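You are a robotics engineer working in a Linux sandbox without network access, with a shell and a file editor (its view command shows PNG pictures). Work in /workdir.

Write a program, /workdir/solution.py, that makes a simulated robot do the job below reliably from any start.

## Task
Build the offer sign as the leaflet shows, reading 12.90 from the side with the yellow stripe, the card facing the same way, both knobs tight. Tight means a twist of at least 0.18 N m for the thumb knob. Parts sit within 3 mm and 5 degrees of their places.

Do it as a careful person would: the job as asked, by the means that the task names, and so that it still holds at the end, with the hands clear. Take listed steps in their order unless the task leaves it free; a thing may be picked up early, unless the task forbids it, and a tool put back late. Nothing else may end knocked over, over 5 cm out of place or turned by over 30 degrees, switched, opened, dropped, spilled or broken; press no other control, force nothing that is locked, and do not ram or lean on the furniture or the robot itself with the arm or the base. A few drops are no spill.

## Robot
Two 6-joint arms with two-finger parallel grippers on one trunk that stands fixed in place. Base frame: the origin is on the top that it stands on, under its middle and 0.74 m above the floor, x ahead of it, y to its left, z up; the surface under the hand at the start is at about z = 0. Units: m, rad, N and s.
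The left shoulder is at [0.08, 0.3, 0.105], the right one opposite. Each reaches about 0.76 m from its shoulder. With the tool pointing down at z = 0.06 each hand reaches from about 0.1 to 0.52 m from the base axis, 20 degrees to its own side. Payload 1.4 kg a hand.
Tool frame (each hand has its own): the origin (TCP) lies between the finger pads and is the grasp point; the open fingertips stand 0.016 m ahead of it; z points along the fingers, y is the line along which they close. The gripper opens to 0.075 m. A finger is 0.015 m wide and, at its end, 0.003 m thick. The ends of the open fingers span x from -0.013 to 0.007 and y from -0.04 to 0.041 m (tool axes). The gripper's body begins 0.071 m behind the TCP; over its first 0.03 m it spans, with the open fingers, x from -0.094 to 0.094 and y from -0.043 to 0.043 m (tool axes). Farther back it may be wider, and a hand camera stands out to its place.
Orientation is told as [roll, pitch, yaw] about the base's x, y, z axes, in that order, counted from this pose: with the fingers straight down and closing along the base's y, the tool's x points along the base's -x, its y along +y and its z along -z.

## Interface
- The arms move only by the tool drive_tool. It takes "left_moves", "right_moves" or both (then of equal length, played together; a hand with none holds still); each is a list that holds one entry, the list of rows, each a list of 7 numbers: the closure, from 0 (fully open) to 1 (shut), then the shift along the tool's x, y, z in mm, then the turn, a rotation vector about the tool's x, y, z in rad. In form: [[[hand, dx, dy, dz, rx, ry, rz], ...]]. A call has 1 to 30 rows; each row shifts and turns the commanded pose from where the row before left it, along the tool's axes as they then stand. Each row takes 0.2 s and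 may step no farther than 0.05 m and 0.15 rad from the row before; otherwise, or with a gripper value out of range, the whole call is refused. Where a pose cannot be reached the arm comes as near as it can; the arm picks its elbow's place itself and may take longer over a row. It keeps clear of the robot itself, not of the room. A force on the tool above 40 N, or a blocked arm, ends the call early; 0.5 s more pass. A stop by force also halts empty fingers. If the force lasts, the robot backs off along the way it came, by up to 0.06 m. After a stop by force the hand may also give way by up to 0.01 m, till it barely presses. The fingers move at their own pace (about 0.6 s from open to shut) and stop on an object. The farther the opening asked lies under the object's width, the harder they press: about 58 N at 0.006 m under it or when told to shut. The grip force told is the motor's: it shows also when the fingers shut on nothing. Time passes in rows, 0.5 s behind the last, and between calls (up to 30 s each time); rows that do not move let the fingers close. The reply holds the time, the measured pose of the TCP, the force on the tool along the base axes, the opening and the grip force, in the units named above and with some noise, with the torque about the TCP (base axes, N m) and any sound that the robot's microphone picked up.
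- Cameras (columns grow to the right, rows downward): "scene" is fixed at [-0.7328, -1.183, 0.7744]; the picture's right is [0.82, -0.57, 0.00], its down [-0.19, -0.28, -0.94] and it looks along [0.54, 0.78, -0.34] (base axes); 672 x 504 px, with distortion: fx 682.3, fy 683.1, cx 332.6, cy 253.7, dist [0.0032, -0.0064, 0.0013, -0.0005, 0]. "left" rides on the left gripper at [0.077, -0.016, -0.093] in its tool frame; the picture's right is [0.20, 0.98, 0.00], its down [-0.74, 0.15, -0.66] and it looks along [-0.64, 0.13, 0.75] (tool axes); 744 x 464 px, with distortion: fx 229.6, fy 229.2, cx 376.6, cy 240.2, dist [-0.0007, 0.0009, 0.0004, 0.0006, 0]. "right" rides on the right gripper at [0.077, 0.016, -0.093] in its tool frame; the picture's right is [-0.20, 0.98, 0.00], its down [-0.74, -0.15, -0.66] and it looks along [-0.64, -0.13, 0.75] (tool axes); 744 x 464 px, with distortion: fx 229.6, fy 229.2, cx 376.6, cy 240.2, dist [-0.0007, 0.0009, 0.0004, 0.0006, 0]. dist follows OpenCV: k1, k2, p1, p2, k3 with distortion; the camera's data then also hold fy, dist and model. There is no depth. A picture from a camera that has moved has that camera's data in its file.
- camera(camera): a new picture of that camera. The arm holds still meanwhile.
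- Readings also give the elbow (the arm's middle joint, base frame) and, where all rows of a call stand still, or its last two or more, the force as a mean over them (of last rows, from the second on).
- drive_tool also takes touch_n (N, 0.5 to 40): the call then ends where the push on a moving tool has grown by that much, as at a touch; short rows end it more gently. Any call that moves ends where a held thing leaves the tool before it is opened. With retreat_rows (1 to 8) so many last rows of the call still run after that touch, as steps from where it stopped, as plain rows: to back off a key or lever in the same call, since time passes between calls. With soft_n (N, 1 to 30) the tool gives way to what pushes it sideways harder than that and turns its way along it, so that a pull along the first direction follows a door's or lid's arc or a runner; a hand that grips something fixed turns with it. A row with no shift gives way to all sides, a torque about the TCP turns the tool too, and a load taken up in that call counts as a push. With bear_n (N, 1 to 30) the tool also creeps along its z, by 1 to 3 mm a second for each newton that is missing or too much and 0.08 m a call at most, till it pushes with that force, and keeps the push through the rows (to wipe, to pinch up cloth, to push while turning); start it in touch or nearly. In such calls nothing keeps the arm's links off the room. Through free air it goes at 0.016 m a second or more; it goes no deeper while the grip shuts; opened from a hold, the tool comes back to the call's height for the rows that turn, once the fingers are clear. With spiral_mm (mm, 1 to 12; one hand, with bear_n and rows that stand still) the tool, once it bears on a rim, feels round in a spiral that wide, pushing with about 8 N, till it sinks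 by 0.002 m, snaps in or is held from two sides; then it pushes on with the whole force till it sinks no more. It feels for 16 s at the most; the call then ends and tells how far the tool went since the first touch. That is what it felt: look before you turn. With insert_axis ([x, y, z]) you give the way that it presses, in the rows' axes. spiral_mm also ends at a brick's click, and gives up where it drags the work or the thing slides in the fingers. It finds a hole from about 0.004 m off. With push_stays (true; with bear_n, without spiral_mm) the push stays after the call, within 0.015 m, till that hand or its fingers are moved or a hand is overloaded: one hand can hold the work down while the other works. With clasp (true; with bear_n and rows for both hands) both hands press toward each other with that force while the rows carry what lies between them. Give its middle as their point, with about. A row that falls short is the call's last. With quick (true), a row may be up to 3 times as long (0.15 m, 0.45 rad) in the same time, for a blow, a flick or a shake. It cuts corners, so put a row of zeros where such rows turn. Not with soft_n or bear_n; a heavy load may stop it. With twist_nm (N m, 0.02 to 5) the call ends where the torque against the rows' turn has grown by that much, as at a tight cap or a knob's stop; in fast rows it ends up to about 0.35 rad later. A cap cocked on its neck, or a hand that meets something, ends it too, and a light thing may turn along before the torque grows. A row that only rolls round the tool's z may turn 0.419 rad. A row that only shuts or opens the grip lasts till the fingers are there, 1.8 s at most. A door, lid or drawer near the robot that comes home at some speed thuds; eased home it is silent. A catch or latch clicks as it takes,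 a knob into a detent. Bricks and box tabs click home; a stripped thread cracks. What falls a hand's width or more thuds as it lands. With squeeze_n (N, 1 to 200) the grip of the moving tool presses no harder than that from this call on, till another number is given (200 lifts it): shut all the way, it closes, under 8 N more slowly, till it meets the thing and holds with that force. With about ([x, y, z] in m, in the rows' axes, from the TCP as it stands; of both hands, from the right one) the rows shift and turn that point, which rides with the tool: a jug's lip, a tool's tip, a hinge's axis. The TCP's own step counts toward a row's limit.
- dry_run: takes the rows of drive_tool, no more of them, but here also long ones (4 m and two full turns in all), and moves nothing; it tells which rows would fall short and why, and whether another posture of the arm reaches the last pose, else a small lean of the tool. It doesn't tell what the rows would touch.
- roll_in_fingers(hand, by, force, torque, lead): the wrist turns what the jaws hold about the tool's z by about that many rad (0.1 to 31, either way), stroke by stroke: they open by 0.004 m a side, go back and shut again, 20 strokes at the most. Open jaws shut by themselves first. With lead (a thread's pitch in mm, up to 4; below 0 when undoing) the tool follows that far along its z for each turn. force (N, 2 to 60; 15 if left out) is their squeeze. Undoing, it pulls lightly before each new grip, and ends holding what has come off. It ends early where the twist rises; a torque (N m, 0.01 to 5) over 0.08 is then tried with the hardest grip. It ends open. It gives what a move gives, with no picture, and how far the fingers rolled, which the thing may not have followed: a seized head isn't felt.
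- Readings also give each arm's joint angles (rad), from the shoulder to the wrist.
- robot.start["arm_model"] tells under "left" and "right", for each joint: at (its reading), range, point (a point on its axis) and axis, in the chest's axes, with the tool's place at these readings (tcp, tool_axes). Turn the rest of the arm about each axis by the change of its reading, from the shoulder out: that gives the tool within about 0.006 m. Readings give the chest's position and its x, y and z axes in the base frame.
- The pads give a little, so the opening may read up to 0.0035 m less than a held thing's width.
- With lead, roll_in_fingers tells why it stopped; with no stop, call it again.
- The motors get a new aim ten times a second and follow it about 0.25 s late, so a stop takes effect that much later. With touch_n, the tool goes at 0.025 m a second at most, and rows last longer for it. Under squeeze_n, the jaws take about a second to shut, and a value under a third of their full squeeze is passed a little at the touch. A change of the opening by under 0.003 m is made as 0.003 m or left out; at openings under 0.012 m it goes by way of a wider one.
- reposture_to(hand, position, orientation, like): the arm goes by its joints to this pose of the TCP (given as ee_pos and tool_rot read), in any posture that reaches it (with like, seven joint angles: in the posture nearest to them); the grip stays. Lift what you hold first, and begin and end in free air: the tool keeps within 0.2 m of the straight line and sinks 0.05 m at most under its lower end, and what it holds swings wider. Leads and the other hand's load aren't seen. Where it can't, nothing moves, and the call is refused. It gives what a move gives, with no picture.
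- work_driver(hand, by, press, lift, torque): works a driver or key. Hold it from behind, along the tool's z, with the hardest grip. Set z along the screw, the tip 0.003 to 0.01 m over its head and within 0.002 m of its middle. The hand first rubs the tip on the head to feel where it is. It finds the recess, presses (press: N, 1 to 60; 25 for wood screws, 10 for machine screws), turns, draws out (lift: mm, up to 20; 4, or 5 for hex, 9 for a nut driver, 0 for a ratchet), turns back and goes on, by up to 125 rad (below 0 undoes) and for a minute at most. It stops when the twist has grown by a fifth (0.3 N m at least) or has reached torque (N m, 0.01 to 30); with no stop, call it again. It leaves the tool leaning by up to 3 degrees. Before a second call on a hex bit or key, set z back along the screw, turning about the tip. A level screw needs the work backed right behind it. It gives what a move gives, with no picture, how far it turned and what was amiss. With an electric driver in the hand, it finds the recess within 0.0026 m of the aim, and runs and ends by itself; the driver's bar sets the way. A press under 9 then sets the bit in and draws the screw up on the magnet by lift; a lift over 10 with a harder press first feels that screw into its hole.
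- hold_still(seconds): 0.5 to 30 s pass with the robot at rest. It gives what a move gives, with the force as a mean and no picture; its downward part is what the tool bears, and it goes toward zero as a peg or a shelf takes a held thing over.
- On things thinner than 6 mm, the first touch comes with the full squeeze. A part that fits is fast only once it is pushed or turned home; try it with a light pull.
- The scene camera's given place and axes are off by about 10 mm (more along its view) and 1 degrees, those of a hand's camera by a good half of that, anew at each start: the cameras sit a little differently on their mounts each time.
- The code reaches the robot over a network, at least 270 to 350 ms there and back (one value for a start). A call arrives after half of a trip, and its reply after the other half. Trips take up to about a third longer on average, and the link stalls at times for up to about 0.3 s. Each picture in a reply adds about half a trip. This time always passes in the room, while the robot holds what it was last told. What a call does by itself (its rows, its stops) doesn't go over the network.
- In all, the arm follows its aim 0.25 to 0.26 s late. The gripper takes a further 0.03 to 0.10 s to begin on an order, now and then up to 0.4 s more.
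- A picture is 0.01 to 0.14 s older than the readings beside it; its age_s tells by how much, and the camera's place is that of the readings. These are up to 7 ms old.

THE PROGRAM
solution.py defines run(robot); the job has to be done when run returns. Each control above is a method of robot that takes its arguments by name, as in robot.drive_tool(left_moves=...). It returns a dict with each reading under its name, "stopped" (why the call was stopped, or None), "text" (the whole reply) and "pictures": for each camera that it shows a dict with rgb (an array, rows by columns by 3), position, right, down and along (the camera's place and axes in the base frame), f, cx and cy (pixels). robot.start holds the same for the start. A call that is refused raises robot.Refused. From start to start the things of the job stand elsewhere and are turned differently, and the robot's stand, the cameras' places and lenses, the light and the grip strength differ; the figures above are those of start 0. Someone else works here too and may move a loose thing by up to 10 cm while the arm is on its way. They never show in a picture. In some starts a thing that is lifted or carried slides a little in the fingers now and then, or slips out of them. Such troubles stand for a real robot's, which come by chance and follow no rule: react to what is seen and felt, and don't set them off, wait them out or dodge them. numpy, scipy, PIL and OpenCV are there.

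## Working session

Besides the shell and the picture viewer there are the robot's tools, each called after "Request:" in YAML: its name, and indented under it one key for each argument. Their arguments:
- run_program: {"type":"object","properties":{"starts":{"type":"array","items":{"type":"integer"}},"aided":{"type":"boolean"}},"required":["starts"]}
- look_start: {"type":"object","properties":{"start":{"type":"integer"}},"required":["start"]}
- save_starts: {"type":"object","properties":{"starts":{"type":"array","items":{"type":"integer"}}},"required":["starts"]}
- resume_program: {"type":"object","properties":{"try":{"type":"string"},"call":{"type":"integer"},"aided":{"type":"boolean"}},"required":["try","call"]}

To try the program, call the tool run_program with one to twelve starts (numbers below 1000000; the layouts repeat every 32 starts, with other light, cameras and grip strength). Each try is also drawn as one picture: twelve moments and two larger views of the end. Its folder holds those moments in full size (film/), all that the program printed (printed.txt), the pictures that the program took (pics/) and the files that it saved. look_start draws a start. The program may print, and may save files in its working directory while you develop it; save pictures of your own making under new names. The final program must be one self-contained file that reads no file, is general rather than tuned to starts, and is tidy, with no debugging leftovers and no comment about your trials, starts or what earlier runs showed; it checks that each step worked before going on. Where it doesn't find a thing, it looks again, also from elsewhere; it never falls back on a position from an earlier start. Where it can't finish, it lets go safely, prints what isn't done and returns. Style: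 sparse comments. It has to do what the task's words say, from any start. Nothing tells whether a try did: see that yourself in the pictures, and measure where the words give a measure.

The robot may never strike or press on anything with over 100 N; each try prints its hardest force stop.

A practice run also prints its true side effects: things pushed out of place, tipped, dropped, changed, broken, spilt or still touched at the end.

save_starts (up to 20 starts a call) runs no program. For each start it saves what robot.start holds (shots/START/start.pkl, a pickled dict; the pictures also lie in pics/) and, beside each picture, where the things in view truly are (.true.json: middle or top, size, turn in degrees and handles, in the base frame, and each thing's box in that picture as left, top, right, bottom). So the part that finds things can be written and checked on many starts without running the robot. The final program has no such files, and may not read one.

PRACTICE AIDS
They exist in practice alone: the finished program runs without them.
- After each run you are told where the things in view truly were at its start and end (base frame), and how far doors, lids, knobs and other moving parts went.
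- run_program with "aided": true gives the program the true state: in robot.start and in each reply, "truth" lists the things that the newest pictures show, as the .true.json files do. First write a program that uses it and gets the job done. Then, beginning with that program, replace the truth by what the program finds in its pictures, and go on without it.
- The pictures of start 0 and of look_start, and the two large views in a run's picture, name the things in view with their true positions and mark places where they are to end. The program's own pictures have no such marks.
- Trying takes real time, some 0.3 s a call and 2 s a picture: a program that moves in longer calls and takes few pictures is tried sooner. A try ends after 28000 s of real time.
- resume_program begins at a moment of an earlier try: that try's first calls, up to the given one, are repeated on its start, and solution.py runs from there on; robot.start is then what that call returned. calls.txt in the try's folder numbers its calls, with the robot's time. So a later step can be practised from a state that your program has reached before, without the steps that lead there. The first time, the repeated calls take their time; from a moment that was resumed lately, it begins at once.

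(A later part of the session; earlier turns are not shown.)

```bash
cd /workdir; cat src/m_handle.py src/n_seats.py src/p_knobs.py src/r_job.py
```

```text
# ---------------------------------------------------------------- picking up and putting down

IN_HAND = np.array([1.5, 0.3, 1.5, 10, 30, 10]) * 1e-3
SLIDING = np.array([6, 0.3, 6, 15, 130, 15]) * 1e-3
SEATED = np.array([1, 0.7, 1, 10, 5, 10]) * 1e-3
UNSEATED = np.array([2, 2, 4, 40, 25, 25]) * 1e-3
PADS = frame(TIP)


def foot_points(shape):
    return grid([-0.5, 0.5], [0], [-0.5]) * shape.size


class Handler(Grasper):
    """Takes parts up and brings them to their seats, guided by the cameras."""

    def __init__(self, robot):
        super().__init__(robot)
        self.built, self.trusted = [], set()

    def stand_off(self, arm, T, lift):
        """A posture that keeps the tool by about lift above T."""
        inward = unit((arm.home - pos(T)) * [1, 1, 0])
        ways = np.array([EZ, EZ + 0.5 * inward, EZ + inward, 0.6 * EZ, 0.6 * EZ + inward, 0.3 * EZ])
        q = arm.solve(shifted(T, lift * ways))
        q = q[within_limits(q)]
        q = q[self.clearance(arm, q, arm.gap, self.obstacles([arm.held]), self.load_of(arm)) > 0.015]
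        return q[0] if len(q) else arm.solve(T)

    def check_table(self, arm, target):
        """Look whether the target, and the loose things about it, are still in their places."""
        loose = [thing for thing in self.known() if thing not in (self.base, self.leaflet, *self.built, *self.stowed)
                 and thing.T[2, 3] < 0.03 and norm(pos(thing.T) - pos(target.T)) < 0.13 + thing.shape.size[0] / 2]
        for thing in loose:
            thing.slack = thing.scatter(ON_TABLE)
        shares = self.look(arm)
        note("check", [-1 if shares[thing] is None else shares[thing] for thing in [target] + loose], target)
        for thing in loose:
            thing.slack = None
        for thing in loose:
            if shares[thing] is not None and shares[thing] < (0.35 if thing is target else 0.2):
                if thing not in self.trusted:
                    raise Astray(thing)

    def approach(self, arm, thing, grasp):
        """Bring the open fingers around a thing, looking at it on the way."""
        def entry():
            T = self.way_out(arm, thing, thing.T, thing.T @ grasp, arm.gap)
            if T is None:
                raise Trouble(f"no way in to the {thing.name}")
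            return T

        self.go(arm, self.stand_off(arm, entry(), max(0.075 - apply(entry(), TIP)[2], 0.03)))
        self.check_table(arm, thing)
        self.go(arm, arm.solve(entry()))
        self.check_table(arm, thing)
        self.drive.line(arm, thing.T @ grasp, push=0)

    def fetch(self, thing, plan):
        arm, drive = plan.arm, self.drive
        self.park(self.other(arm))
        drive.grip(arm, plan.width + OPENING)
        self.approach(arm, thing, plan.grasp)
        note("at", self.look(arm)[thing], thing)
        drive.settle(arm, thing.T @ plan.grasp, TIP[None], 0.0012, tries=3)
        drive.grip(arm, 0, 30 if thing in (self.card, *self.tiles) else 200)
        note("gap", arm.gap, None)
        if not max(plan.width - 0.005, plan.width / 3) < arm.gap < plan.width + 0.003:
            drive.grip(arm, max(plan.width, arm.gap) + OPENING)
            self.withdraw(arm, thing)
            raise Astray(thing)
        slip = between(PADS, inv(arm.tool()) @ thing.T @ plan.grasp @ PADS) * [1, 0, 1, 0, 1, 0]
        self.put(thing, nudged(PADS, slip) @ inv(plan.grasp @ PADS), IN_HAND, arm, TIP)
        arm.held, arm.held_gap, thing.slack = thing, arm.gap, thing.scatter(SLIDING, TIP)
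        self.stowed = [each for each in self.stowed if each is not thing]
        drive.line(arm, shifted(arm.tool(), LIFT[0]))
        note("lifted", self.look(arm)[thing], thing)

    def watch(self, arm, seat):
        """Bring the other arm's camera to where it sees the held thing meet its seat, across this arm's view."""
        thing, watcher = arm.held, self.other(arm)
        corners = grid([-0.5, 0, 0.5], [-0.5, 0.5], [0]) * (thing.shape.size + 0.004) - thing.shape.size[2] / 2 * EZ
        points = np.vstack(apply(seat.poses()[[0, 1]], corners))
        own_ray = unit(pos(arm.tool() @ arm.lens()) - points.mean(0))

        def merit(shown, rays, q):
            ray = rays.mean(1)
            return (3 * np.minimum(2 * shown.mean(1), 0.7 + 0.3 * shown.mean(1)) * ramp(norm(ray), 0.75, 0.2)
                    * (0.3 + 0.7 * norm(np.cross(unit(ray), own_ray))) * ramp(unit(ray)[:, 2], 1.2, 0.7)
                    * ramp(pos(watcher.tool(q))[:, 2], 0.04, 0.16))

        centres, radii = arm.balls(self.drive.reach(arm, seat.poses()[[0, -1]] @ inv(thing.T)), FULL_GAP)
        taboo = [(frame(centre), np.full(3, radius))
                 for balls in centres for centre, radius in zip(balls, radii) if radius > 0.015]
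        self.drive.grip(watcher, FULL_GAP)
        q, worth = self.viewpoint(watcher, points, merit, [thing], taboo)
        note("watch", worth, None)
        if worth > 0.3:
            self.go(watcher, q)

    def look_with_both(self, arm, thing):
        shares = [self.look(each)[thing] for each in (self.other(arm), arm)]
        note("both", [-1 if share is None else share for share in shares], thing)
        return max(share or 0 for share in shares)

    def align(self, arm, seat):
        thing = arm.held
        points = foot_points(thing.shape)
        for _ in range(4):
            self.look_with_both(arm, thing)
            T = seat.poses()[0]
            if norm((apply(thing.pose(), points) - apply(T, points)) * [1, 1, 0.3]).max() < 0.0009:
                break
            self.drive.settle(arm, T @ inv(thing.T), apply(thing.T, points), 0.0007)

    def above(self, arm, T):
        """How far the held thing's foot is above where it would be at T."""
        points = foot_points(arm.held.shape)
        return (apply(arm.held.pose(), points) - apply(T, points))[:, 2].mean()

    def wiggle(self, arm, T, radius, depth=0.004):
        """Circle the held thing about its place, bearing down lightly, so that it drops in where it fits."""
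        thing = arm.held
        level = shifted(T, (self.above(arm, T) - depth) * EZ)
        angles = np.arange(29) * np.pi / 4 + RNG.uniform(0, 2 * np.pi)
        size = np.interp(np.arange(29), [0, 20, 24, 28], [0.2, 1, 1, 0]) * radius
        moves = np.zeros((29, 6))
        moves[:, :3] = size[:, None] * rot(2, angles)[..., 0] * [0.5 if thing in self.tiles else 1, 1, 1] @ axes(T).T
        moves[:, 5] = size * np.sin(0.37 * angles) * min(1 / thing.shape.size[0], 12)
        self.drive.follow(arm, self.drive.reach(arm, nudged(level, moves) @ inv(thing.T)), push=0, rest=1)

    def lower(self, arm, seat):
        thing = arm.held
        for k in range(1, len(seat.path)):
            T = seat.poses()[k]
            self.drive.line(arm, shifted(T, -0.002 * EZ * (seat.path[k, 2] == 0)) @ inv(thing.T), 0.002, push=0)
            note("down %.3f" % seat.path[k][2], self.above(arm, T), thing)
            for radius in (0.002, 0.0035, 0.005, None):
                if self.above(arm, T) < 0.003:
                    break
                if radius is None:
                    raise Trouble(f"the {thing.name} does not go in")
                self.wiggle(arm, T, radius)
                note(" wiggled", self.above(arm, T), thing)
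        self.look_with_both(arm, thing)
        if self.above(arm, seat.poses()[-1]) > 0.004:
            raise Trouble(f"the {thing.name} has slid in the fingers")
        if thing in self.tiles:
            self.drive.settle(arm, seat.poses()[-1] @ inv(thing.T), pos(thing.T)[None], 0.0012, tries=3)

    def back_out(self, arm, seat):
        """Lift the held thing straight off a seat that it is on."""
        way = pos(seat.poses()[0]) - pos(arm.held.pose())
        if norm(way[:2]) < 0.015 and way[2] > 0.002:
            self.drive.line(arm, shifted(arm.tool(), way[2] * EZ), 0.003, push=0)

    def withdraw(self, arm, thing):
        T = self.way_out(arm, thing, thing.T, arm.tool(), arm.gap, alone=False)
        self.drive.line(arm, shifted(arm.tool(), -0.025 * arm.tool()[:3, 2]) if T is None else T)

    def release(self, arm, T, spread):
        thing, arm.held = arm.held, None
        self.put(thing, T, spread)
        self.drive.grip(arm, arm.gap + OPENING + 0.002)
        self.withdraw(arm, thing)

    def insert(self, arm, seat):
        """Put the held thing into its seat, let go, and see that it has stayed there."""
        thing = arm.held
        self.back_out(arm, seat)
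        self.go(arm, self.stand_off(arm, seat.poses()[0] @ inv(thing.T), 0.025))
        self.watch(arm, seat)
        self.look_with_both(arm, thing)
        self.go(arm, self.drive.reach(arm, [seat.poses()[0] @ inv(thing.T)])[0])
        self.align(arm, seat)
        self.lower(arm, seat)
        self.release(arm, seat.place(), SEATED)
        thing.slack = thing.scatter(UNSEATED)
        share = self.look_with_both(arm, thing)
        thing.slack = None
        if share < 0.45:
            raise Astray(thing)

    def set_down(self, arm, seat):
        thing = arm.held
        self.go(arm, self.stand_off(arm, seat.poses()[0] @ inv(thing.T), 0.02))
        note("over", self.look(arm)[thing], thing)
        self.go(arm, self.drive.reach(arm, [seat.poses()[0] @ inv(thing.T)])[0])
        self.drive.line(arm, shifted(seat.place(), -0.002 * EZ) @ inv(thing.T), 0.003, push=0)
        self.release(arm, seat.place(), ON_TABLE)
        self.check_table(arm, thing)
# ---------------------------------------------------------------- where the parts go

TILE_PLACES = dict(zip(PRICE, np.array([-63.5, -30, -3.5, 23.5, 60.5]) * MM))
FEET = {POST: 0.014, TILE_RAIL: 0.04, CARD_RAIL: 0.094, CARD: 0.105, TOP_RAIL: 0.162, KNOB: 0.179}
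FEET.update(dict.fromkeys(TILES.values(), 0.048))
SHOULDER, STUD_TOP, KNOB_HOME = 0.162, 0.184, 0.184


def place(shape, x=0, yaw=0):
    """A part's place in the frame of the base."""
    return frame((x, 0, FEET[shape] + (shape.size[2] - BASE.size[2]) / 2), rot(2, yaw))


def rises(*heights):
    return np.outer(heights, EZ)


def post_seats(base, x):
    return [Seat(base, place(POST, x, yaw), rises(0.03, 0.015, 0)) for yaw in np.arange(4) * QUARTER]


def rail_seats(base, shape, drops):
    heights = np.r_[STUD_TOP + np.array([0.007, -0.007]), SHOULDER - np.arange(0.007, 0.2, 0.025)]
    heights -= FEET[shape]
    return [Seat(base, place(shape, 0, yaw), rises(*heights[heights > drop + 0.004], drop), 25 * drop)
            for yaw in (0, np.pi) for drop in drops]


def tile_seats(rail, mark):
    """Each tile comes down clear of its inner neighbour; the outer ones close up before they enter the groove."""
    shape, x = TILES[mark], TILE_PLACES[mark]
    clear = 0.0045 * np.sign(x) * (mark != ".")
    path = [(clear, 0, 0.056), (clear, 0, 0.01), (0, 0, 0.01) if mark in "10" else (clear, 0, 0), (0, 0, 0)]
    return [Seat(rail, inv(place(TILE_RAIL)) @ place(shape, x), path[:3 + (mark != ".")])]


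def card_seats(rail):
    return [Seat(rail, inv(place(CARD_RAIL)) @ place(CARD), rises(0.014, 0))]


def knob_seats(base, x):
    return [Seat(base, place(KNOB, x, yaw), rises(0.012, 0)) for yaw in np.arange(12) * np.pi / 6]


def holder_seats(holder, shape):
    return [Seat(holder, frame(spot, rot(2, yaw)), rises(0.03, 0.015, 0)) for spot in IN_HOLDER.get(shape, ())
            for yaw in np.arange(0, 4, 1 if shape is POST else 2) * QUARTER]
# ---------------------------------------------------------------- turning the knobs

KNOB_GAP, LIGHT_GRIP, TIGHT = 0.04, 8, 0.32
SINKING = np.array([0.5, 0.5, 0.6, 0, 0, 0]) * 1e-3


class Turner(Handler):
    """Runs a knob down with a grip that slips when it seats, then twists it tight by the wrist's torque."""

    def stroke_for(self, knob):
        """The arm, its grasp and the yaws of the longest clockwise stroke about the knob."""
        boxes, yaws, strokes = self.obstacles([knob]), np.arange(0, -4 * np.pi, -0.1), []
        for arm, tilt in itertools.product(self.arms, np.arange(-0.8, 0.81, 0.1)):
            grasp = frame(0.004 * EZ, rot(1, tilt) @ DOWN) @ frame(-0.009 * EZ)
            q = arm.solve(frame(pos(knob.T), rot(2, yaws)) @ grasp)
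            free = within_limits(q, 0.08)
            free[free] = self.clearance(arm, q[free], KNOB_GAP, boxes, working=True, alone=True) > TIGHTEST
            runs = np.split(np.arange(len(yaws)), np.flatnonzero(np.diff(free)) + 1)
            strokes += [(0.1 * len(run) - abs(tilt), arm, grasp, yaws[run]) for run in runs if free[run].sum() > 6]
        if not strokes:
            raise Failure("a knob is out of reach for turning")
        return max(strokes, key=lambda stroke: stroke[0])[1:]

    def twist(self, arm, knob, step):
        """Turn on about the knob in small steps, giving the wrist's torque about the upright after each."""
        start, centre = arm.tool(), frame(pos(knob.T))
        for k in itertools.count(1):
            goals = self.drive.reach(arm, [centre @ frame(R=rot(2, -step * k)) @ inv(centre) @ start])
            self.drive.follow(arm, goals, push=1e-9)
            arm.goal = goals[-1]
            yield self.drive.reply[arm.name + "_wrist_torque"][2]

    def twists_tight(self, arm, knob, idle, room):
        """Twist the firmly held knob for as long as it resists; whether it took the torque wanted."""
        last = 0
        for k, torque in zip(range(int(room / 0.04)), self.twist(arm, knob, 0.04)):
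            note("twist", torque - idle, None)
            if min(torque - idle, last + 0.05) > TIGHT:
                return True
            if k >= 3 and torque - idle < 0.08:
                break
            last = torque - idle
        return False

    def tighten(self, knob):
        (arm, grasp, yaws), drive = self.stroke_for(knob), self.drive
        note("stroke " + arm.name, [yaws[0], yaws[-1], grasp[2, 0]], knob)
        self.park(self.other(arm))
        drive.grip(arm, KNOB_GAP)
        knob.T = frame(pos(knob.T), rot(2, yaws[0]))
        self.approach(arm, knob, grasp)
        idle, tight = np.median(list(itertools.islice(self.twist(arm, knob, 0.04), 6))[2:]), False
        note("idle", idle, None)

        def tools(angles):
            return frame(pos(knob.T), rot(2, angles)) @ grasp

        drive.line(arm, tools(yaws[0]))
        for turns in np.arange(0, 11, (yaws[0] - yaws[-1]) / 2 / np.pi):
            self.loosen(knob, knob.scatter(SINKING))
            note("turn %.1f" % turns, self.look(arm)[knob], knob)
            drive.settle(arm, tools(yaws[0]), 0.009 * EZ[None], 0.0012, tries=2)
            firm = turns > 4 or knob.T[2, 3] < KNOB_HOME + 0.001
            drive.grip(arm, 0, 200 if firm else LIGHT_GRIP)
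            if arm.gap < 0.02:
                drive.grip(arm, KNOB_GAP)
                self.withdraw(arm, knob)
                raise Astray(knob)
            tight = firm and self.twists_tight(arm, knob, idle, min(yaws[0] - yaws[-1], 0.8))
            if tight:
                break
            goals = drive.reach(arm, tools(yaws[2 * firm:]))
            drive.follow(arm, goals, np.array([drive.lead(arm, q, -3 * EZ, TIP) for q in goals]), squeeze_n=LIGHT_GRIP)
            drive.grip(arm, KNOB_GAP)
            drive.follow(arm, drive.reach(arm, tools(yaws[::-1])))
        drive.grip(arm, KNOB_GAP)
        self.withdraw(arm, knob)
        self.loosen(knob, knob.scatter(SINKING))
        note("turned", self.look(arm)[knob], knob)
        if not tight or knob.T[2, 3] > KNOB_HOME + 0.003:
            raise Trouble("the knob does not tighten")
# ---------------------------------------------------------------- the job

class Builder(Turner):
    """Takes the leaflet's steps in their order, and sorts out what goes wrong on the way."""

    def sits(self, thing, seats):
        """Whether a thing lies in one of the seats."""
        if thing.T is None or thing.arm:
            return False
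        errors = np.array([between(seat.place(), thing.T) for seat in seats])
        if thing.shape is KNOB:
            errors[:, 2], errors[:, 5] = np.maximum(errors[:, 2], 0), 0
        return ((abs(errors[:, :3]).max(1) < 0.003) & (norm(errors[:, 3:]) < 0.08)).any()

    def relocate(self, thing, guesses):
        """Find a thing that has been moved, missed or dropped."""
        was = thing.pose()
        if thing.arm:
            arm, thing.arm.held = thing.arm, None
            self.put(thing, was)
            self.drive.line(arm, shifted(arm.tool(), -0.015 * arm.tool()[:3, 2]))
        for arm in self.arms:
            self.drive.grip(arm, FULL_GAP if arm.gap > 0.07 else arm.gap + 0.003)
        self.find_again(thing, guesses)
        note("found", None, thing)
        if thing.T is not None and norm(pos(thing.T) - pos(was)) < 0.006:
            self.trusted.add(thing)
        if thing.T is not None and thing.name[-1] in PRICE:
            self.read_again(thing)

    def seat_for(self, arm, seats):
        """The seat that suits the way a thing now lies in the fingers; None if none does."""
        costs = [seat.cost + self.hold_costs(arm, arm.held, seat.poses())[0] for seat in seats]
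        return seats[np.argmin(costs)] if min(costs, default=np.inf) < np.inf else None

    def put_away(self, arm):
        """Set the held thing down where it rests safely: in the holder if it came from there, else on the table."""
        thing = arm.held
        self.park(self.other(arm))
        seat = self.seat_for(arm, [seat for seat in holder_seats(self.holder, thing.shape)
                                   if all(norm(pos(seat.place()) - pos(each.T)) > 0.02 for each in self.stowed)])
        if seat:
            self.insert(arm, seat)
            self.stowed.append(thing)
            return
        for turns in (rests_of(thing.shape)[:1], RESTS):
            spots = self.free_spots(thing, turns)
            costs = self.hold_costs(arm, thing, lifted(spots))[:, 0] + 3 * norm(pos(spots) - pos(thing.pose()))
            if costs.min(initial=np.inf) < np.inf:
                return self.set_down(arm, Seat(self.base, inv(self.base.T) @ spots[costs.argmin()], final=False))
        raise Failure(f"there is no place to set the {thing.name} down")

    def carry(self, thing, plan, seats):
        """Bring a thing that has just been lifted to its seat; if it won't go in, set it down again."""
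        arm, seat = plan.arm, plan.seat
        for _ in range(4):
            try:
                return self.insert(arm, seat) if seat.final else self.set_down(arm, seat)
            except Trouble as trouble:
                note("trouble: %s" % trouble, None, thing)
                if isinstance(trouble, Astray) or not arm.held:
                    raise
            self.back_out(arm, seat)
            self.loosen(thing, thing.scatter(IN_HAND, TIP))
            self.look_with_both(arm, thing)
            self.park(self.other(arm))
            seat = self.seat_for(arm, seats)
            if seat is None:
                break
        self.put_away(arm)

    def install(self, thing, seats):
        self.trusted, astray = set(), None
        places = [seat.place() for seat in seats[:1] + holder_seats(self.holder, thing.shape)[::4]]
        for _ in range(14):
            try:
                if astray:
                    lost, astray = astray, None
                    self.relocate(lost, places if lost is thing else [])
                if thing.T is None:
                    raise Failure(f"the {thing.name} is nowhere to be seen")
                if thing.arm:
                    self.put_away(thing.arm)
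                if self.sits(thing, seats):
                    if thing.shape is KNOB:
                        self.tighten(thing)
                    return self.built.append(thing)
                plan = self.plan(thing, seats)
                note("plan", None if plan is None else [plan.cost, plan.arm.side, plan.seat.final, plan.seat.path[-1, 2]], thing)
                if plan is None:
                    raise Failure(f"the {thing.name} is out of reach")
                self.fetch(thing, plan)
                self.carry(thing, plan, seats)
            except Trouble as trouble:
                note("trouble: %s" % trouble, None, thing)
                astray = trouble.thing if isinstance(trouble, Astray) else None
        raise Failure(f"the {thing.name} could not be fitted")

    def fit_rail(self, rail, drops):
        self.install(rail, rail_seats(self.base, rail.shape, drops))
        if rail.T[:3, 0] @ self.base.T[:3, 0] < 0:
            rail.T = rail.T @ frame(R=rot(2, np.pi))

    def fit_pair(self, things, seats_at):
        """Fit two like parts at the sign's two ends, each at the end that it is nearer to."""
        for thing, x in zip(sorted(things, key=lambda thing: pos(thing.T) @ self.base.T[:3, 0]), (-SPAN * MM, SPAN * MM)):
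            self.install(thing, seats_at(self.base, x))

    def fit_tiles(self):
        tiles = {tile.name[-1]: tile for tile in self.tiles}
        for mark in ".2910":
            self.install(tiles[mark], tile_seats(self.rails[0], mark))

    def find_parts(self):
        self.survey()
        missing = [thing.name for thing in self.things if thing.T is None and thing not in (self.leaflet, *self.tiles)]
        if missing:
            raise Failure("not to be seen: " + ", ".join(missing))
        self.read_tiles()

    def steps(self):
        tile_rail, card_rail, top_rail = self.rails
        return [("finding the parts", self.find_parts),
                ("the posts", partial(self.fit_pair, self.posts, post_seats)),
                ("the tile rail", partial(self.fit_rail, tile_rail, (0, 0.01, 0.02, 0.035, 0.06))),
                ("the price", self.fit_tiles),
                ("the card rail", partial(self.fit_rail, card_rail, (0, 0.015))),
                ("the card", lambda: self.install(self.card, card_seats(card_rail))),
                ("the top rail", partial(self.fit_rail, top_rail, (0,))),
                ("the knobs", partial(self.fit_pair, self.knobs, knob_seats))]

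    def clear_hands(self):
        for arm in sorted(self.arms, key=lambda arm: arm.held is None):
            if arm.held:
                self.put_away(arm)
            self.park(arm)
```

```bash
cd /workdir; python tools/build.py dev/common.py dev/r_all.py; ls runs | tail -5; free -m; df -h . | tail -1
```

```text
023_start17
023_start18
023_start19
023_start20
023_start30
               total        used        free      shared  buff/cache   available
Mem:            3987         340        3649          13         219        3646
Swap:              0           0           0
/dev/vda        252G  3.7G   78G   5% /
```

Request:
run_program:
  starts: [1,12]
  aided: true

```text
start 1: the program ran to its end; ended at 1167 s after 460 calls; force stops 0; side effects: ps three tipped; ps three was pushed out of place; picture: runs/024_start1/film.png
truly, at the start (base frame, m): tile rail middle [0.493, 0.174, 0.007], turned 86.0 degrees; card rail middle [0.317, 0.245, 0.01], turned -54.0 degrees; top rail middle [0.435, 0.208, 0.006], turned -86.0 degrees; sign post middle [0.425, -0.038, 0.091], turned -87.0 degrees; sign post middle [0.429, -0.098, 0.091], turned -87.0 degrees; offer card middle [0.471, -0.066, 0.043], turned -87.0 degrees; figure one tile middle [0.267, -0.393, 0.025], turned -148.0 degrees; figure two tile middle [0.353, -0.216, 0.025], turned -6.0 degrees; decimal point tile middle [0.239, -0.23, 0.025], turned -120.0 degrees; figure nine tile middle [0.425, -0.326, 0.025], turned -134.0 degrees; figure zero tile middle [0.395, -0.381, 0.025], turned 13.0 degrees; thumb knob middle [0.154, 0.312, 0.01], turned -22.0 degrees; thumb knob middle [0.083, 0.077, 0.01], turned 121.0 degrees; figure three tile middle [0.315, -0.4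, 0.025], turned -86.0 degrees; figure six tile middle [0.235, -0.33, 0.025], turned -92.0 degrees; offer sign leaflet middle [0.618, -0.289, 0.133], turned -88.0 degrees
truly, at the end (base frame, m): tile rail middle [0.342, -0.461, 0.007], turned 112.0 degrees; card rail middle [0.317, 0.245, 0.01], turned -54.0 degrees; top rail middle [0.435, 0.208, 0.006], turned -86.0 degrees; sign post middle [0.25, 0.05, 0.099], turned -90.0 degrees; sign post middle [0.25, -0.15, 0.099], turned -90.0 degrees; offer card middle [0.467, -0.064, 0.043], turned -85.0 degrees; figure one tile middle [0.259, -0.396, 0.025], turned -156.0 degrees; figure two tile middle [0.353, -0.216, 0.025], turned -6.0 degrees; decimal point tile middle [0.239, -0.23, 0.025], turned -120.0 degrees; figure nine tile middle [0.425, -0.326, 0.025], turned -134.0 degrees; figure zero tile middle [0.492, -0.352, 0.007], turned -100.0 degrees; thumb knob middle [0.154, 0.312, 0.01], turned -22.0 degrees; thumb knob middle [0.083, 0.077, 0.01], turned 121.0 degrees; figure six tile middle [0.235, -0.33, 0.025], turned -92.0 degrees; figure three tile middle [0.369, -0.377, 0.007], turned -35.0 degrees; lane divider middle [0.27, -0.699, 0.026], turned -92.0 degrees
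BAD []
ODD 375 ['right hand out of reach, approached as far as the arm can: row 7 (row 7: joint 4 at its end (1 is at the shoulder); short by 0.005 m and 0.035 rad)']
ODD 377 ['right hand out of reach, approached as far as the arm can: row 1 (row 1: joint 4 at its end (1 is at the shoulder); short by 0.022 m and 0.122 rad)']
ODD 383 ["right hand out of reach, approached as far as the arm can: row 1 (row 1: the arm would meet the robot's body; short by 0.01 m and 0.105 rad)"]
FAILED in the tile rail Failure('the tile rail could not be fitted')
cpu 135 calls 460 rss 365

start 12: the program ran to its end; ended at 2760 s after 1189 calls; force stops 0; side effects: none; picture: runs/024_start12/film.png
truly, at the start (base frame, m): tile rail middle [0.312, 0.319, 0.007], turned -92.0 degrees; card rail middle [0.385, 0.253, 0.01], turned -84.0 degrees; top rail middle [0.484, 0.209, 0.006], turned 70.0 degrees; sign post middle [0.368, -0.047, 0.091], turned -81.0 degrees; sign post middle [0.378, -0.106, 0.091], turned -81.0 degrees; offer card middle [0.416, -0.069, 0.043], turned -81.0 degrees; figure one tile middle [0.199, -0.381, 0.025], turned -120.0 degrees; figure two tile middle [0.301, -0.325, 0.025], turned 130.0 degrees; decimal point tile middle [0.272, -0.409, 0.025], turned -103.0 degrees; figure nine tile middle [0.147, -0.198, 0.025], turned -103.0 degrees; figure zero tile middle [0.161, -0.075, 0.025], turned -60.0 degrees; thumb knob middle [0.131, 0.038, 0.01], turned -127.0 degrees; figure three tile middle [0.315, -0.4, 0.025], turned -86.0 degrees; figure six tile middle [0.235, -0.33, 0.025], turned -92.0 degrees; offer sign leaflet middle [0.631, -0.296, 0.133], turned -90.0 degrees; post holder middle [0.393, -0.073, 0.012], turned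 -81.0 degrees
truly, at the end (base frame, m): tile rail middle [0.25, -0.05, 0.047], turned 90.0 degrees; card rail middle [0.385, 0.253, 0.01], turned -84.0 degrees; top rail middle [0.484, 0.209, 0.006], turned 70.0 degrees; sign post middle [0.25, 0.05, 0.099], turned -90.0 degrees; sign post middle [0.25, -0.15, 0.099], turned -90.0 degrees; offer card middle [0.417, -0.07, 0.043], turned -80.0 degrees; figure one tile middle [0.199, -0.381, 0.025], turned -120.0 degrees; figure two tile middle [0.25, -0.014, 0.073], turned -89.0 degrees; decimal point tile middle [0.25, -0.04, 0.073], turned -89.0 degrees; figure nine tile middle [0.129, -0.031, 0.025], turned -136.0 degrees; figure zero tile middle [0.161, -0.075, 0.025], turned -60.0 degrees; thumb knob middle [0.131, 0.038, 0.01], turned -127.0 degrees; figure six tile middle [0.235, -0.33, 0.025], turned -92.0 degrees; figure three tile middle [0.315, -0.4, 0.025], turned -86.0 degrees; lane divider middle [0.27, -0.699, 0.026], turned -92.0 degrees
BAD []
ODD 401 ["right hand out of reach, approached as far as the arm can: row 13 (row 13: the arm would meet the robot's body; short by 0.004 m and 0.0 rad)"]
FAILED in the price Failure('the tile 9 could not be fitted')
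cpu 169 calls 1189 rss 605
```

```bash
cd /workdir; ls runs/024_start1 runs/024_start1/pics | head -30; cut -c1-220 runs/024_start1/log.txt | head -150
```

```text
runs/024_start1:
calls.txt
fail.pkl
film
film.png
log.txt
pics
printed.txt
s0.pkl
s1.pkl
solution.py

runs/024_start1/pics:
000_left.json
000_left.png
000_right.json
000_right.png
000_scene.json
000_scene.png
002_left.json
002_left.png
003_right.json
003_right.png
014_left.json
014_left.png
016_left.json
016_left.png
019_left.json
019_left.png
021_left.json
===== finding the parts call 3 cpu 0 clock 2.7
  87 leaflet [0.0455 0.0274 0.0912 0.3027 0.3647 0.1766]
  87 hit holder [ 0.438 -0.066  0.012] 0.7356
  87 card [0.186  0.5856]
  87 green [1.2652 0.    ]
  87 hit tile rail [0.483 0.176 0.007] 0.8991
  87 hit card rail [0.307 0.246 0.01 ] 0.7673
  87 hit top rail [0.424 0.208 0.006] 0.8143
  87 hit top rail [ 0.49  -0.05   0.006] 0.3104
  87 hit tile [ 0.231 -0.23   0.025] 0.9062
  87 hit tile [ 0.417 -0.325  0.025] 0.8794
  87 hit tile [ 0.345 -0.216  0.025] 0.8781
  87 hit tile [ 0.387 -0.381  0.025] 0.8538
  87 hit tile [ 0.26  -0.393  0.025] 0.8071
  87 hit tile [ 0.227 -0.33   0.025] 0.8058
  87 hit tile [ 0.343 -0.216  0.025] 0.777
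  87 hit tile [ 0.307 -0.399  0.025] 0.7601
  87 hit tile [ 0.227 -0.328  0.025] 0.7543
  87 hit tile [ 0.308 -0.4    0.025] 0.7447
  87 hit tile [ 0.417 -0.326  0.025] 0.7091
  87 hit tile [ 0.386 -0.381  0.025] 0.7007
  87 hit tile [ 0.227 -0.339  0.025] 0.6671
  87 hit tile [ 0.307 -0.391  0.025] 0.6666
  87 hit tile [ 0.307 -0.391  0.025] 0.6515
  87 hit tile [ 0.336 -0.215  0.025] 0.6505
  87 hit tile [ 0.258 -0.394  0.025] 0.5976
  87 hit tile [ 0.336 -0.215  0.025] 0.5911
  87 hit tile [ 0.265 -0.389  0.025] 0.5012
  87 hit tile [ 0.423 -0.319  0.025] 0.4239
  87 hit tile [ 0.409 -0.333  0.025] 0.3513
  87 hit tile [ 0.396 -0.378  0.025] 0.302
  87 hit tile [ 0.377 -0.383  0.025] 0.3005
  87 hit tile [ 0.239 -0.234  0.025] 0.2432
  87 hit tile [ 0.24  -0.235  0.025] 0.202
  87 hit tile [ 0.703 -0.492  0.025] 0.0
  87 hit tile [ 0.697 -0.476  0.025] 0.0
  87 hit knob [0.144 0.313 0.01 ] 0.7714
  87 hit knob [0.072 0.077 0.01 ] 0.7298
  87 hit knob [ 0.009 -0.375  0.01 ] 0.4342
  87 hit knob [0.043 0.212 0.01 ] 0.2034
  87 hit knob [ 0.627 -0.512  0.01 ] 0.0
  87 read .:38.9 9:6.6 2:1.8 6:0.0 1:10.7 0:0.0 3:2.6 5
  89 read .:40.4 9:13.2 2:9.5 0:6.5 1:15.9 6:6.5 3:10.5 1
  91 read .:39.6 9:12.6 2:8.8 0:5.7 1:17.1 6:5.7 3:11.5 1
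  93 read .:40.8 9:13.6 2:8.2 0:5.7 1:17.6 6:5.7 3:9.3 1
  95 read .:38.6 9:18.7 2:15.6 0:13.2 1:16.8 6:13.2 3:15.6 0
===== the posts call 95 cpu 53 clock 302.1
  95 plan [0.4586 1.     1.     0.    ] post bel [-10.9, 176.1, 90.9] tilt [4.9, 3.5] yaw 3.0 err [1.1, 1.1, -0.1] 0.0 t0
  99 check [ 0.6786  1.     -1.    ] post bel [-11.0, 176.1, 91.0] tilt [7.6, 0.2] yaw 2.9 err [1.0, 1.1, -0.0] -0.1 t0
 101 check [ 0.6857  1.     -1.    ] post bel [-11.2, 176.0, 91.1] tilt [8.2, -0.5] yaw 2.7 err [0.8, 1.0, 0.1] -0.3 t0
 103 at 0.798 post bel [-11.3, 176.1, 91.1] tilt [8.3, 0.3] yaw 2.6 err [0.7, 1.1, 0.1] -0.4 t0
 107 gap 0.0112
 109 lifted 0.875 post bel [-14.2, 169.9, 115.8] tilt [-0.4, 14.2] yaw 2.5 err [-0.2, 0.9, -0.2] -0.5 t1
 111 watch 2.3894
 114 both [0.6875 0.7344] post bel [-104.2, 0.6, 155.0] tilt [7.8, -2.5] yaw 0.4 err [-1.2, 0.6, 2.0] -0.6 t1
 117 both [0.7051 0.7812] post bel [-99.8, -1.8, 128.0] tilt [-5.5, 9.5] yaw 0.0 err [-0.8, 0.2, 1.0] 0.0 t0
 125 both [0.6329 0.8438] post bel [-100.7, -0.9, 127.5] tilt [-1.4, 1.9] yaw 0.0 err [-0.7, 0.1, 1.5] 0.0 t0
 133 both [0.5658 0.7969] post bel [-101.1, -2.0, 127.6] tilt [2.1, 5.3] yaw -0.1 err [-1.1, 0.0, 1.6] -0.1 t0
 141 both [0.6282 0.7812] post bel [-99.9, -0.7, 129.0] tilt [-2.7, 2.8] yaw 0.1 err [-0.9, 0.3, 1.0] 0.1 t0
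 148 down 0.015 0.0002 post bel [-100.5, -0.2, 114.2] tilt [2.8, -1.2] yaw 0.2 err [-0.5, 0.8, 1.2] 0.2 t0
 149 down 0.000 0.0009 post bel [-100.7, -0.5, 99.9] tilt [-2.0, -4.8] yaw 0.0 err [-0.7, 0.5, 0.9] 0.0 t1
 151 both [0.7    0.8077] post bel [-100.9, -0.6, 100.4] tilt [-3.8, -5.5] yaw -0.0 err [-0.9, 0.4, 1.4] -0.0 t1
 155 both [0.7944 0.6854] post bel [-100.4, -0.0, 98.7] tilt [-6.5, 2.7] yaw -0.1 err [-0.4, -0.0, -0.3] -0.1 t0
 155 plan [ 0.3322 -1.      1.      0.    ] post bel [49.0, 178.5, 91.0] tilt [4.3, -1.3] yaw 2.5 err [1.0, 2.5, -0.0] -2.5 t0
 159 check [0.5816 0.971 ] post bel [48.7, 178.4, 91.1] tilt [4.7, -1.0] yaw 2.6 err [0.7, 2.4, 0.1] -2.4 t0
 161 check [0.5455 1.    ] post bel [48.7, 178.4, 91.1] tilt [4.7, -0.9] yaw 2.6 err [0.7, 2.4, 0.1] -2.4 t0
 163 at 0.4675 post bel [48.7, 178.4, 91.1] tilt [4.7, -1.0] yaw 2.6 err [0.7, 2.4, 0.1] -2.4 t0
 167 gap 0.0112
 169 lifted 0.8154 post bel [48.4, 177.9, 113.9] tilt [6.4, 13.7] yaw 3.0 err [0.4, 1.9, -0.1] -0.0 t1
 171 watch 2.3821
 175 both [0.7532 0.7231] post bel [97.2, -1.4, 158.2] tilt [0.7, -0.7] yaw -0.1 err [0.2, -0.4, 1.2] -0.1 t0
 178 both [0.75   0.8154] post bel [97.3, -2.4, 130.8] tilt [7.3, 1.7] yaw 0.5 err [0.3, -0.4, 0.8] 0.5 t0
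 183 both [0.8056 0.8   ] post bel [100.0, -0.0, 128.9] tilt [-1.6, -3.1] yaw -0.0 err [-0.0, -0.0, 1.9] -0.0 t0
 184 down 0.015 0.0004 post bel [100.0, -0.5, 114.4] tilt [0.9, -4.6] yaw 0.1 err [0.0, -0.5, 1.4] 0.1 t0
 185 down 0.000 0.0015 post bel [99.8, -0.0, 100.5] tilt [2.3, 0.0] yaw -0.0 err [-0.2, -0.0, 1.5] -0.0 t0
 187 both [0.8361 0.8491] post bel [100.1, -0.0, 100.3] tilt [1.5, -1.5] yaw -0.1 err [0.1, -0.0, 1.3] -0.1 t0
 191 both [0.8431 0.6703] post bel [100.1, 0.0, 99.4] tilt [-2.5, 4.9] yaw 0.2 err [0.1, 0.0, 0.4] 0.2 t0
===== the tile rail call 191 cpu 60 clock 479.5
 191 plan [2.2693 1.     1.     0.035 ] tile rail bel [-225.2, 244.5, 6.8] tilt [2.6, 0.1] yaw -4.0 err [-1.2, 1.5, -0.2] 0.0 t0
 195 check [ 0.0843  0.0843 -1.      0.973 ] tile rail bel [-225.2, 244.6, 6.8] tilt [2.6, 0.1] yaw -4.0
 195 trouble: the tile rail is not where it was None tile rail bel [-225.2, 244.6, 6.8] tilt [2.6, 0.1] yaw -4.0
 207 guess 0.3146
 207 hit tile rail [0.544 0.137 0.007] 0.9143
 207 hit tile rail [0.543 0.137 0.007] 0.871
 207 hit tile rail [0.538 0.053 0.007] 0.4624
 207 hit tile rail [0.537 0.14  0.012] 0.418
 207 hit tile rail [0.538 0.057 0.007] 0.3748
 207 hit tile rail [0.531 0.028 0.012] 0.2063
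 207 found None tile rail bel [-185.7, 303.9, 7.0] tilt [0.0, 0.4] yaw 175.8 err [-0.7, 0.9, -0.0] -0.2 t0
 207 plan [5.6488 1.     0.     0.    ] tile rail bel [-185.7, 303.9, 7.0] tilt [0.0, 0.4] yaw 175.8 err [-0.7, 0.9, -0.0] -0.2 t0
 210 check [1.     0.9231 1.     1.    ] tile rail bel [-185.6, 304.0, 6.9] tilt [0.3, 0.4] yaw 175.8 err [-0.6, 1.0, -0.1] -0.2 t0
 212 check [0.9452 0.9792 0.9452 1.    ] tile rail bel [-185.8, 304.0, 7.0] tilt [0.1, 0.5] yaw 175.8 err [-0.8, 1.0, 0.0] -0.2 t0
 214 at 0.6585 tile rail bel [-186.0, 303.9, 7.0] tilt [0.1, 0.4] yaw 175.8 err [-3.0, 2.9, -0.0] -0.2 t0
 218 gap 0.0234
 220 lifted 0.9231 tile rail bel [-182.8, 301.5, 33.1] tilt [0.4, -4.8] yaw 175.9 err [0.2, 1.5, -0.9] -0.1 t0
 223 over 0.9722 tile rail bel [268.3, 40.5, 161.0] tilt [732.3, 680.9] yaw -1.3 err [1.3, 0.5, 1.0] 24.7 t90
 228 check [ 0.9333  1.      1.     -1.      1.    ] tile rail bel [268.3, 46.2, 118.0] tilt [741.5, 670.9] yaw -69.2 err [1.3, 0.2, 0.0] -22.2 t90
 228 plan [ 4.2031 -1.      0.      0.    ] tile rail bel [268.3, 46.2, 118.0] tilt [741.5, 670.9] yaw -69.2 err [1.3, 0.2, 0.0] -22.2 t90
 234 check [0.9423 0.871  1.     0.8621] tile rail bel [268.5, 46.7, 118.1] tilt [732.1, 681.2] yaw -67.7 err [1.5, 0.7, 0.1] -20.7 t90
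 236 check [0.8621 0.8438 1.     0.8966] tile rail bel [268.5, 46.7, 118.1] tilt [728.4, 685.2] yaw -61.2 err [1.5, 0.7, 0.1] -14.2 t90
 238 at 0.9167 tile rail bel [268.5, 46.8, 118.2] tilt [727.3, 686.3] yaw -55.6 err [1.5, 0.8, 0.2] -8.6 t90
 240 gap 0.0231
 242 lifted 0.9615 tile rail bel [269.4, 45.3, 145.9] tilt [727.0, 686.7] yaw 100.5 err [1.4, 1.3, 0.9] 3.5 t90
 244 over 0.8833 tile rail bel [509.4, -125.6, 167.0] tilt [484.7, -874.6] yaw -111.7 err [2.4, -0.6, -0.0] 4.3 t89
 249 check [0.8265] tile rail bel [510.8, -129.8, 118.0] tilt [476.9, -879.0] yaw 124.8 err [2.8, -0.8, -0.0] 5.8 t90
 249 plan [ 4.243 -1.     0.     0.   ] tile rail bel [510.8, -129.8, 118.0] tilt [476.9, -879.0] yaw 124.8 err [2.8, -0.8, -0.0] 5.8 t90
 252 check [0.8654] tile rail bel [510.8, -129.7, 118.0] tilt [479.3, -877.6] yaw 129.4 err [2.8, -0.7, -0.0] 10.4 t90
 254 check [0.8144] tile rail bel [510.8, -129.7, 118.0] tilt [481.1, -876.7] yaw 98.0 err [2.8, -0.7, -0.0] -21.0 t90
 256 at 0.9048 tile rail bel [510.8, -129.7, 118.0] tilt [481.3, -876.5] yaw 96.5 err [2.8, -0.7, -0.0] -22.5 t90
 257 gap 0.0231
 259 lifted 0.8409 tile rail bel [512.5, -128.3, 142.9] tilt [485.9, -874.0] yaw 169.9 err [3.5, -1.3, -0.1] -44.1 t90
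 262 over 0.871 tile rail bel [439.1, -61.1, 168.5] tilt [196.1, 980.5] yaw 136.0 err [3.1, 1.9, 1.5] 2.0 t89
 267 check [0.8415] tile rail bel [441.7, -58.6, 118.0] tilt [192.5, 981.3] yaw 81.8 err [2.7, 0.4, 0.0] 2.8 t90
 267 plan [ 4.0608 -1.      0.      0.    ] tile rail bel [441.7, -58.6, 118.0] tilt [192.5, 981.3] yaw 81.8 err [2.7, 0.4, 0.0] 2.8 t90
 271 check [0.8387] tile rail bel [441.4, -57.9, 118.1] tilt [190.6, 981.7] yaw -43.7 err [2.4, 1.1, 0.1] -32.7 t90
 273 check [0.7981] tile rail bel [441.4, -57.8, 118.1] tilt [190.1, 981.8] yaw -170.4 err [2.4, 1.2, 0.1] 20.6 t90
 275 at 0.9012 tile rail bel [441.4, -57.7, 118.1] tilt [190.5, 981.7] yaw 154.9 err [2.4, 1.3, 0.1] -14.1 t90
 277 gap 0.0234
 279 lifted 0.8871 tile rail bel [438.9, -56.3, 145.0] tilt [184.5, 982.8] yaw 178.6 err [1.9, 0.7, 0.0] 16.6 t90
 281 over 0.8689 tile rail bel [119.5, -92.1, 168.9] tilt [-921.2, 388.9] yaw 15.5 err [0.5, -0.1, 0.9] 0.5 t90
 286 check [0.8438 0.875 ] tile rail bel [118.1, -95.7, 118.2] tilt [-922.5, 386.0] yaw 116.8 err [-0.9, 1.3, 0.2] -41.2 t90
 286 plan [ 4.1774 -1.      0.      0.    ] tile rail bel [118.1, -95.7, 118.2] tilt [-922.5, 386.0] yaw 116.8 err [-0.9, 1.3, 0.2] -41.2 t90
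 289 check [0.8602] tile rail bel [117.8, -95.7, 118.3] tilt [-928.5, 371.4] yaw 127.3 err [-1.2, 1.3, 0.3] -30.7 t90
 291 check [0.7767] tile rail bel [118.1, -96.0, 118.4] tilt [-926.9, 375.3] yaw 129.1 err [-0.9, 1.0, 0.4] -28.9 t90
 293 at 0.9036 tile rail bel [118.3, -96.1, 118.5] tilt [-927.4, 374.1] yaw 130.7 err [-0.7, 0.9, 0.5] -27.3 t90
 297 gap 0.0234
 299 lifted 0.9032 tile rail bel [118.6, -97.9, 147.4] tilt [-930.6, 366.1] yaw 137.6 err [-0.4, 0.1, 1.4] 38.6 t90
 301 over 0.9016 tile rail bel [367.1, -59.9, 163.9] tilt [835.4, 549.4] yaw 56.5 err [3.1, 1.1, 0.9] 17.5 t89
 306 check [ 0.7263  0.9362 -1.    ] tile rail bel [371.2, -58.6, 118.1] tilt [839.7, 543.1] yaw 101.5 err [2.2, 1.4, 0.1] -21.5 t90
 306 plan [ 4.2522 -1.      0.      0.    ] tile rail bel [371.2, -58.6, 118.1] tilt [839.7, 543.1] yaw 101.5 err [2.2, 1.4, 0.1] -21.5 t90
 309 check [ 0.7742  0.8889 -1.    ] tile rail bel [371.9, -58.4, 118.1] tilt [840.9, 541.2] yaw 72.1 err [2.9, 1.6, 0.1] 39.1 t90
 311 check [ 0.7692  0.9388 -1.    ] tile rail bel [371.6, -58.6, 118.2] tilt [840.8, 541.4] yaw 70.9 err [2.6, 1.4, 0.2] 37.9 t90
 313 at 0.8272 tile rail bel [371.5, -58.7, 118.2] tilt [842.0, 539.4] yaw 73.3 err [2.5, 1.3, 0.2] 40.3 t90
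 317 gap 0.0234
 319 lifted 0.8125 tile rail bel [371.1, -60.6, 147.1] tilt [840.1, 542.3] yaw 72.5 err [3.1, 1.4, 0.1] -9.5 t90
 321 over 0.8033 tile rail bel [334.4, -57.4, 166.2] tilt [878.6, 477.4] yaw 51.7 err [3.4, 1.6, 0.2] 36.7 t90
 326 check [0.7128 0.973  0.75  ] tile rail bel [335.3, -56.2, 118.1] tilt [873.8, 486.3] yaw 116.2 err [1.3, 0.8, 0.1] -2.8 t90
 326 plan [ 4.3606 -1.      0.      0.    ] tile rail bel [335.3, -56.2, 118.1] tilt [873.8, 486.3] yaw 116.2 err [1.3, 0.8, 0.1] -2.8 t90
 329 check [ 0.8878 -1.     -1.    ] tile rail bel [335.8, -56.1, 118.1] tilt [879.5, 475.9] yaw 90.3 err [1.8, 0.9, 0.1] -28.7 t90
 331 check [ 0.7571 -1.     -1.    ] tile rail bel [335.7, -56.2, 118.1] tilt [879.9, 475.2] yaw 95.3 err [1.7, 0.8, 0.1] -23.7 t90
 333 at 0.7778 tile rail bel [335.7, -56.4, 118.2] tilt [879.4, 476.1] yaw 99.3 err [1.7, 0.6, 0.2] -19.7 t90
 335 gap 0.0234
 337 lifted 0.875 tile rail bel [335.9, -57.1, 146.4] tilt [875.6, 483.0] yaw 72.2 err [2.9, 0.9, 0.4] -29.8 t90
 339 over 0.871 tile rail bel [229.8, 15.6, 167.0] tilt [455.0, 890.5] yaw -44.0 err [1.8, 1.6, 1.0] 41.0 t91
 344 check [ 0.7692 -1.      1.      0.8235] tile rail bel [230.5, 13.2, 118.1] tilt [454.3, 890.8] yaw 110.7 err [1.5, 1.2, 0.1] -42.3 t90
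 344 plan [ 4.4693 -1.      0.      0.    ] tile rail bel [230.5, 13.2, 118.1] tilt [454.3, 890.8] yaw 110.7 err [1.5, 1.2, 0.1] -42.3 t90
 347 check [ 0.8265 -1.      1.      0.8718] tile rail bel [230.5, 13.4, 118.2] tilt [455.0, 890.5] yaw 88.2 err [1.5, 1.4, 0.2] 25.2 t90
 349 check [ 0.7885 -1.      1.      0.8039] tile rail bel [230.4, 13.4, 118.3] tilt [453.6, 891.2] yaw 94.4 err [1.4, 1.4, 0.3] 31.4 t90
 351 at 0.8481 tile rail bel [230.4, 13.3, 118.3] tilt [455.5, 890.2] yaw 99.3 err [1.4, 1.3, 0.3] 36.3 t90
 352 gap 0.0234
```

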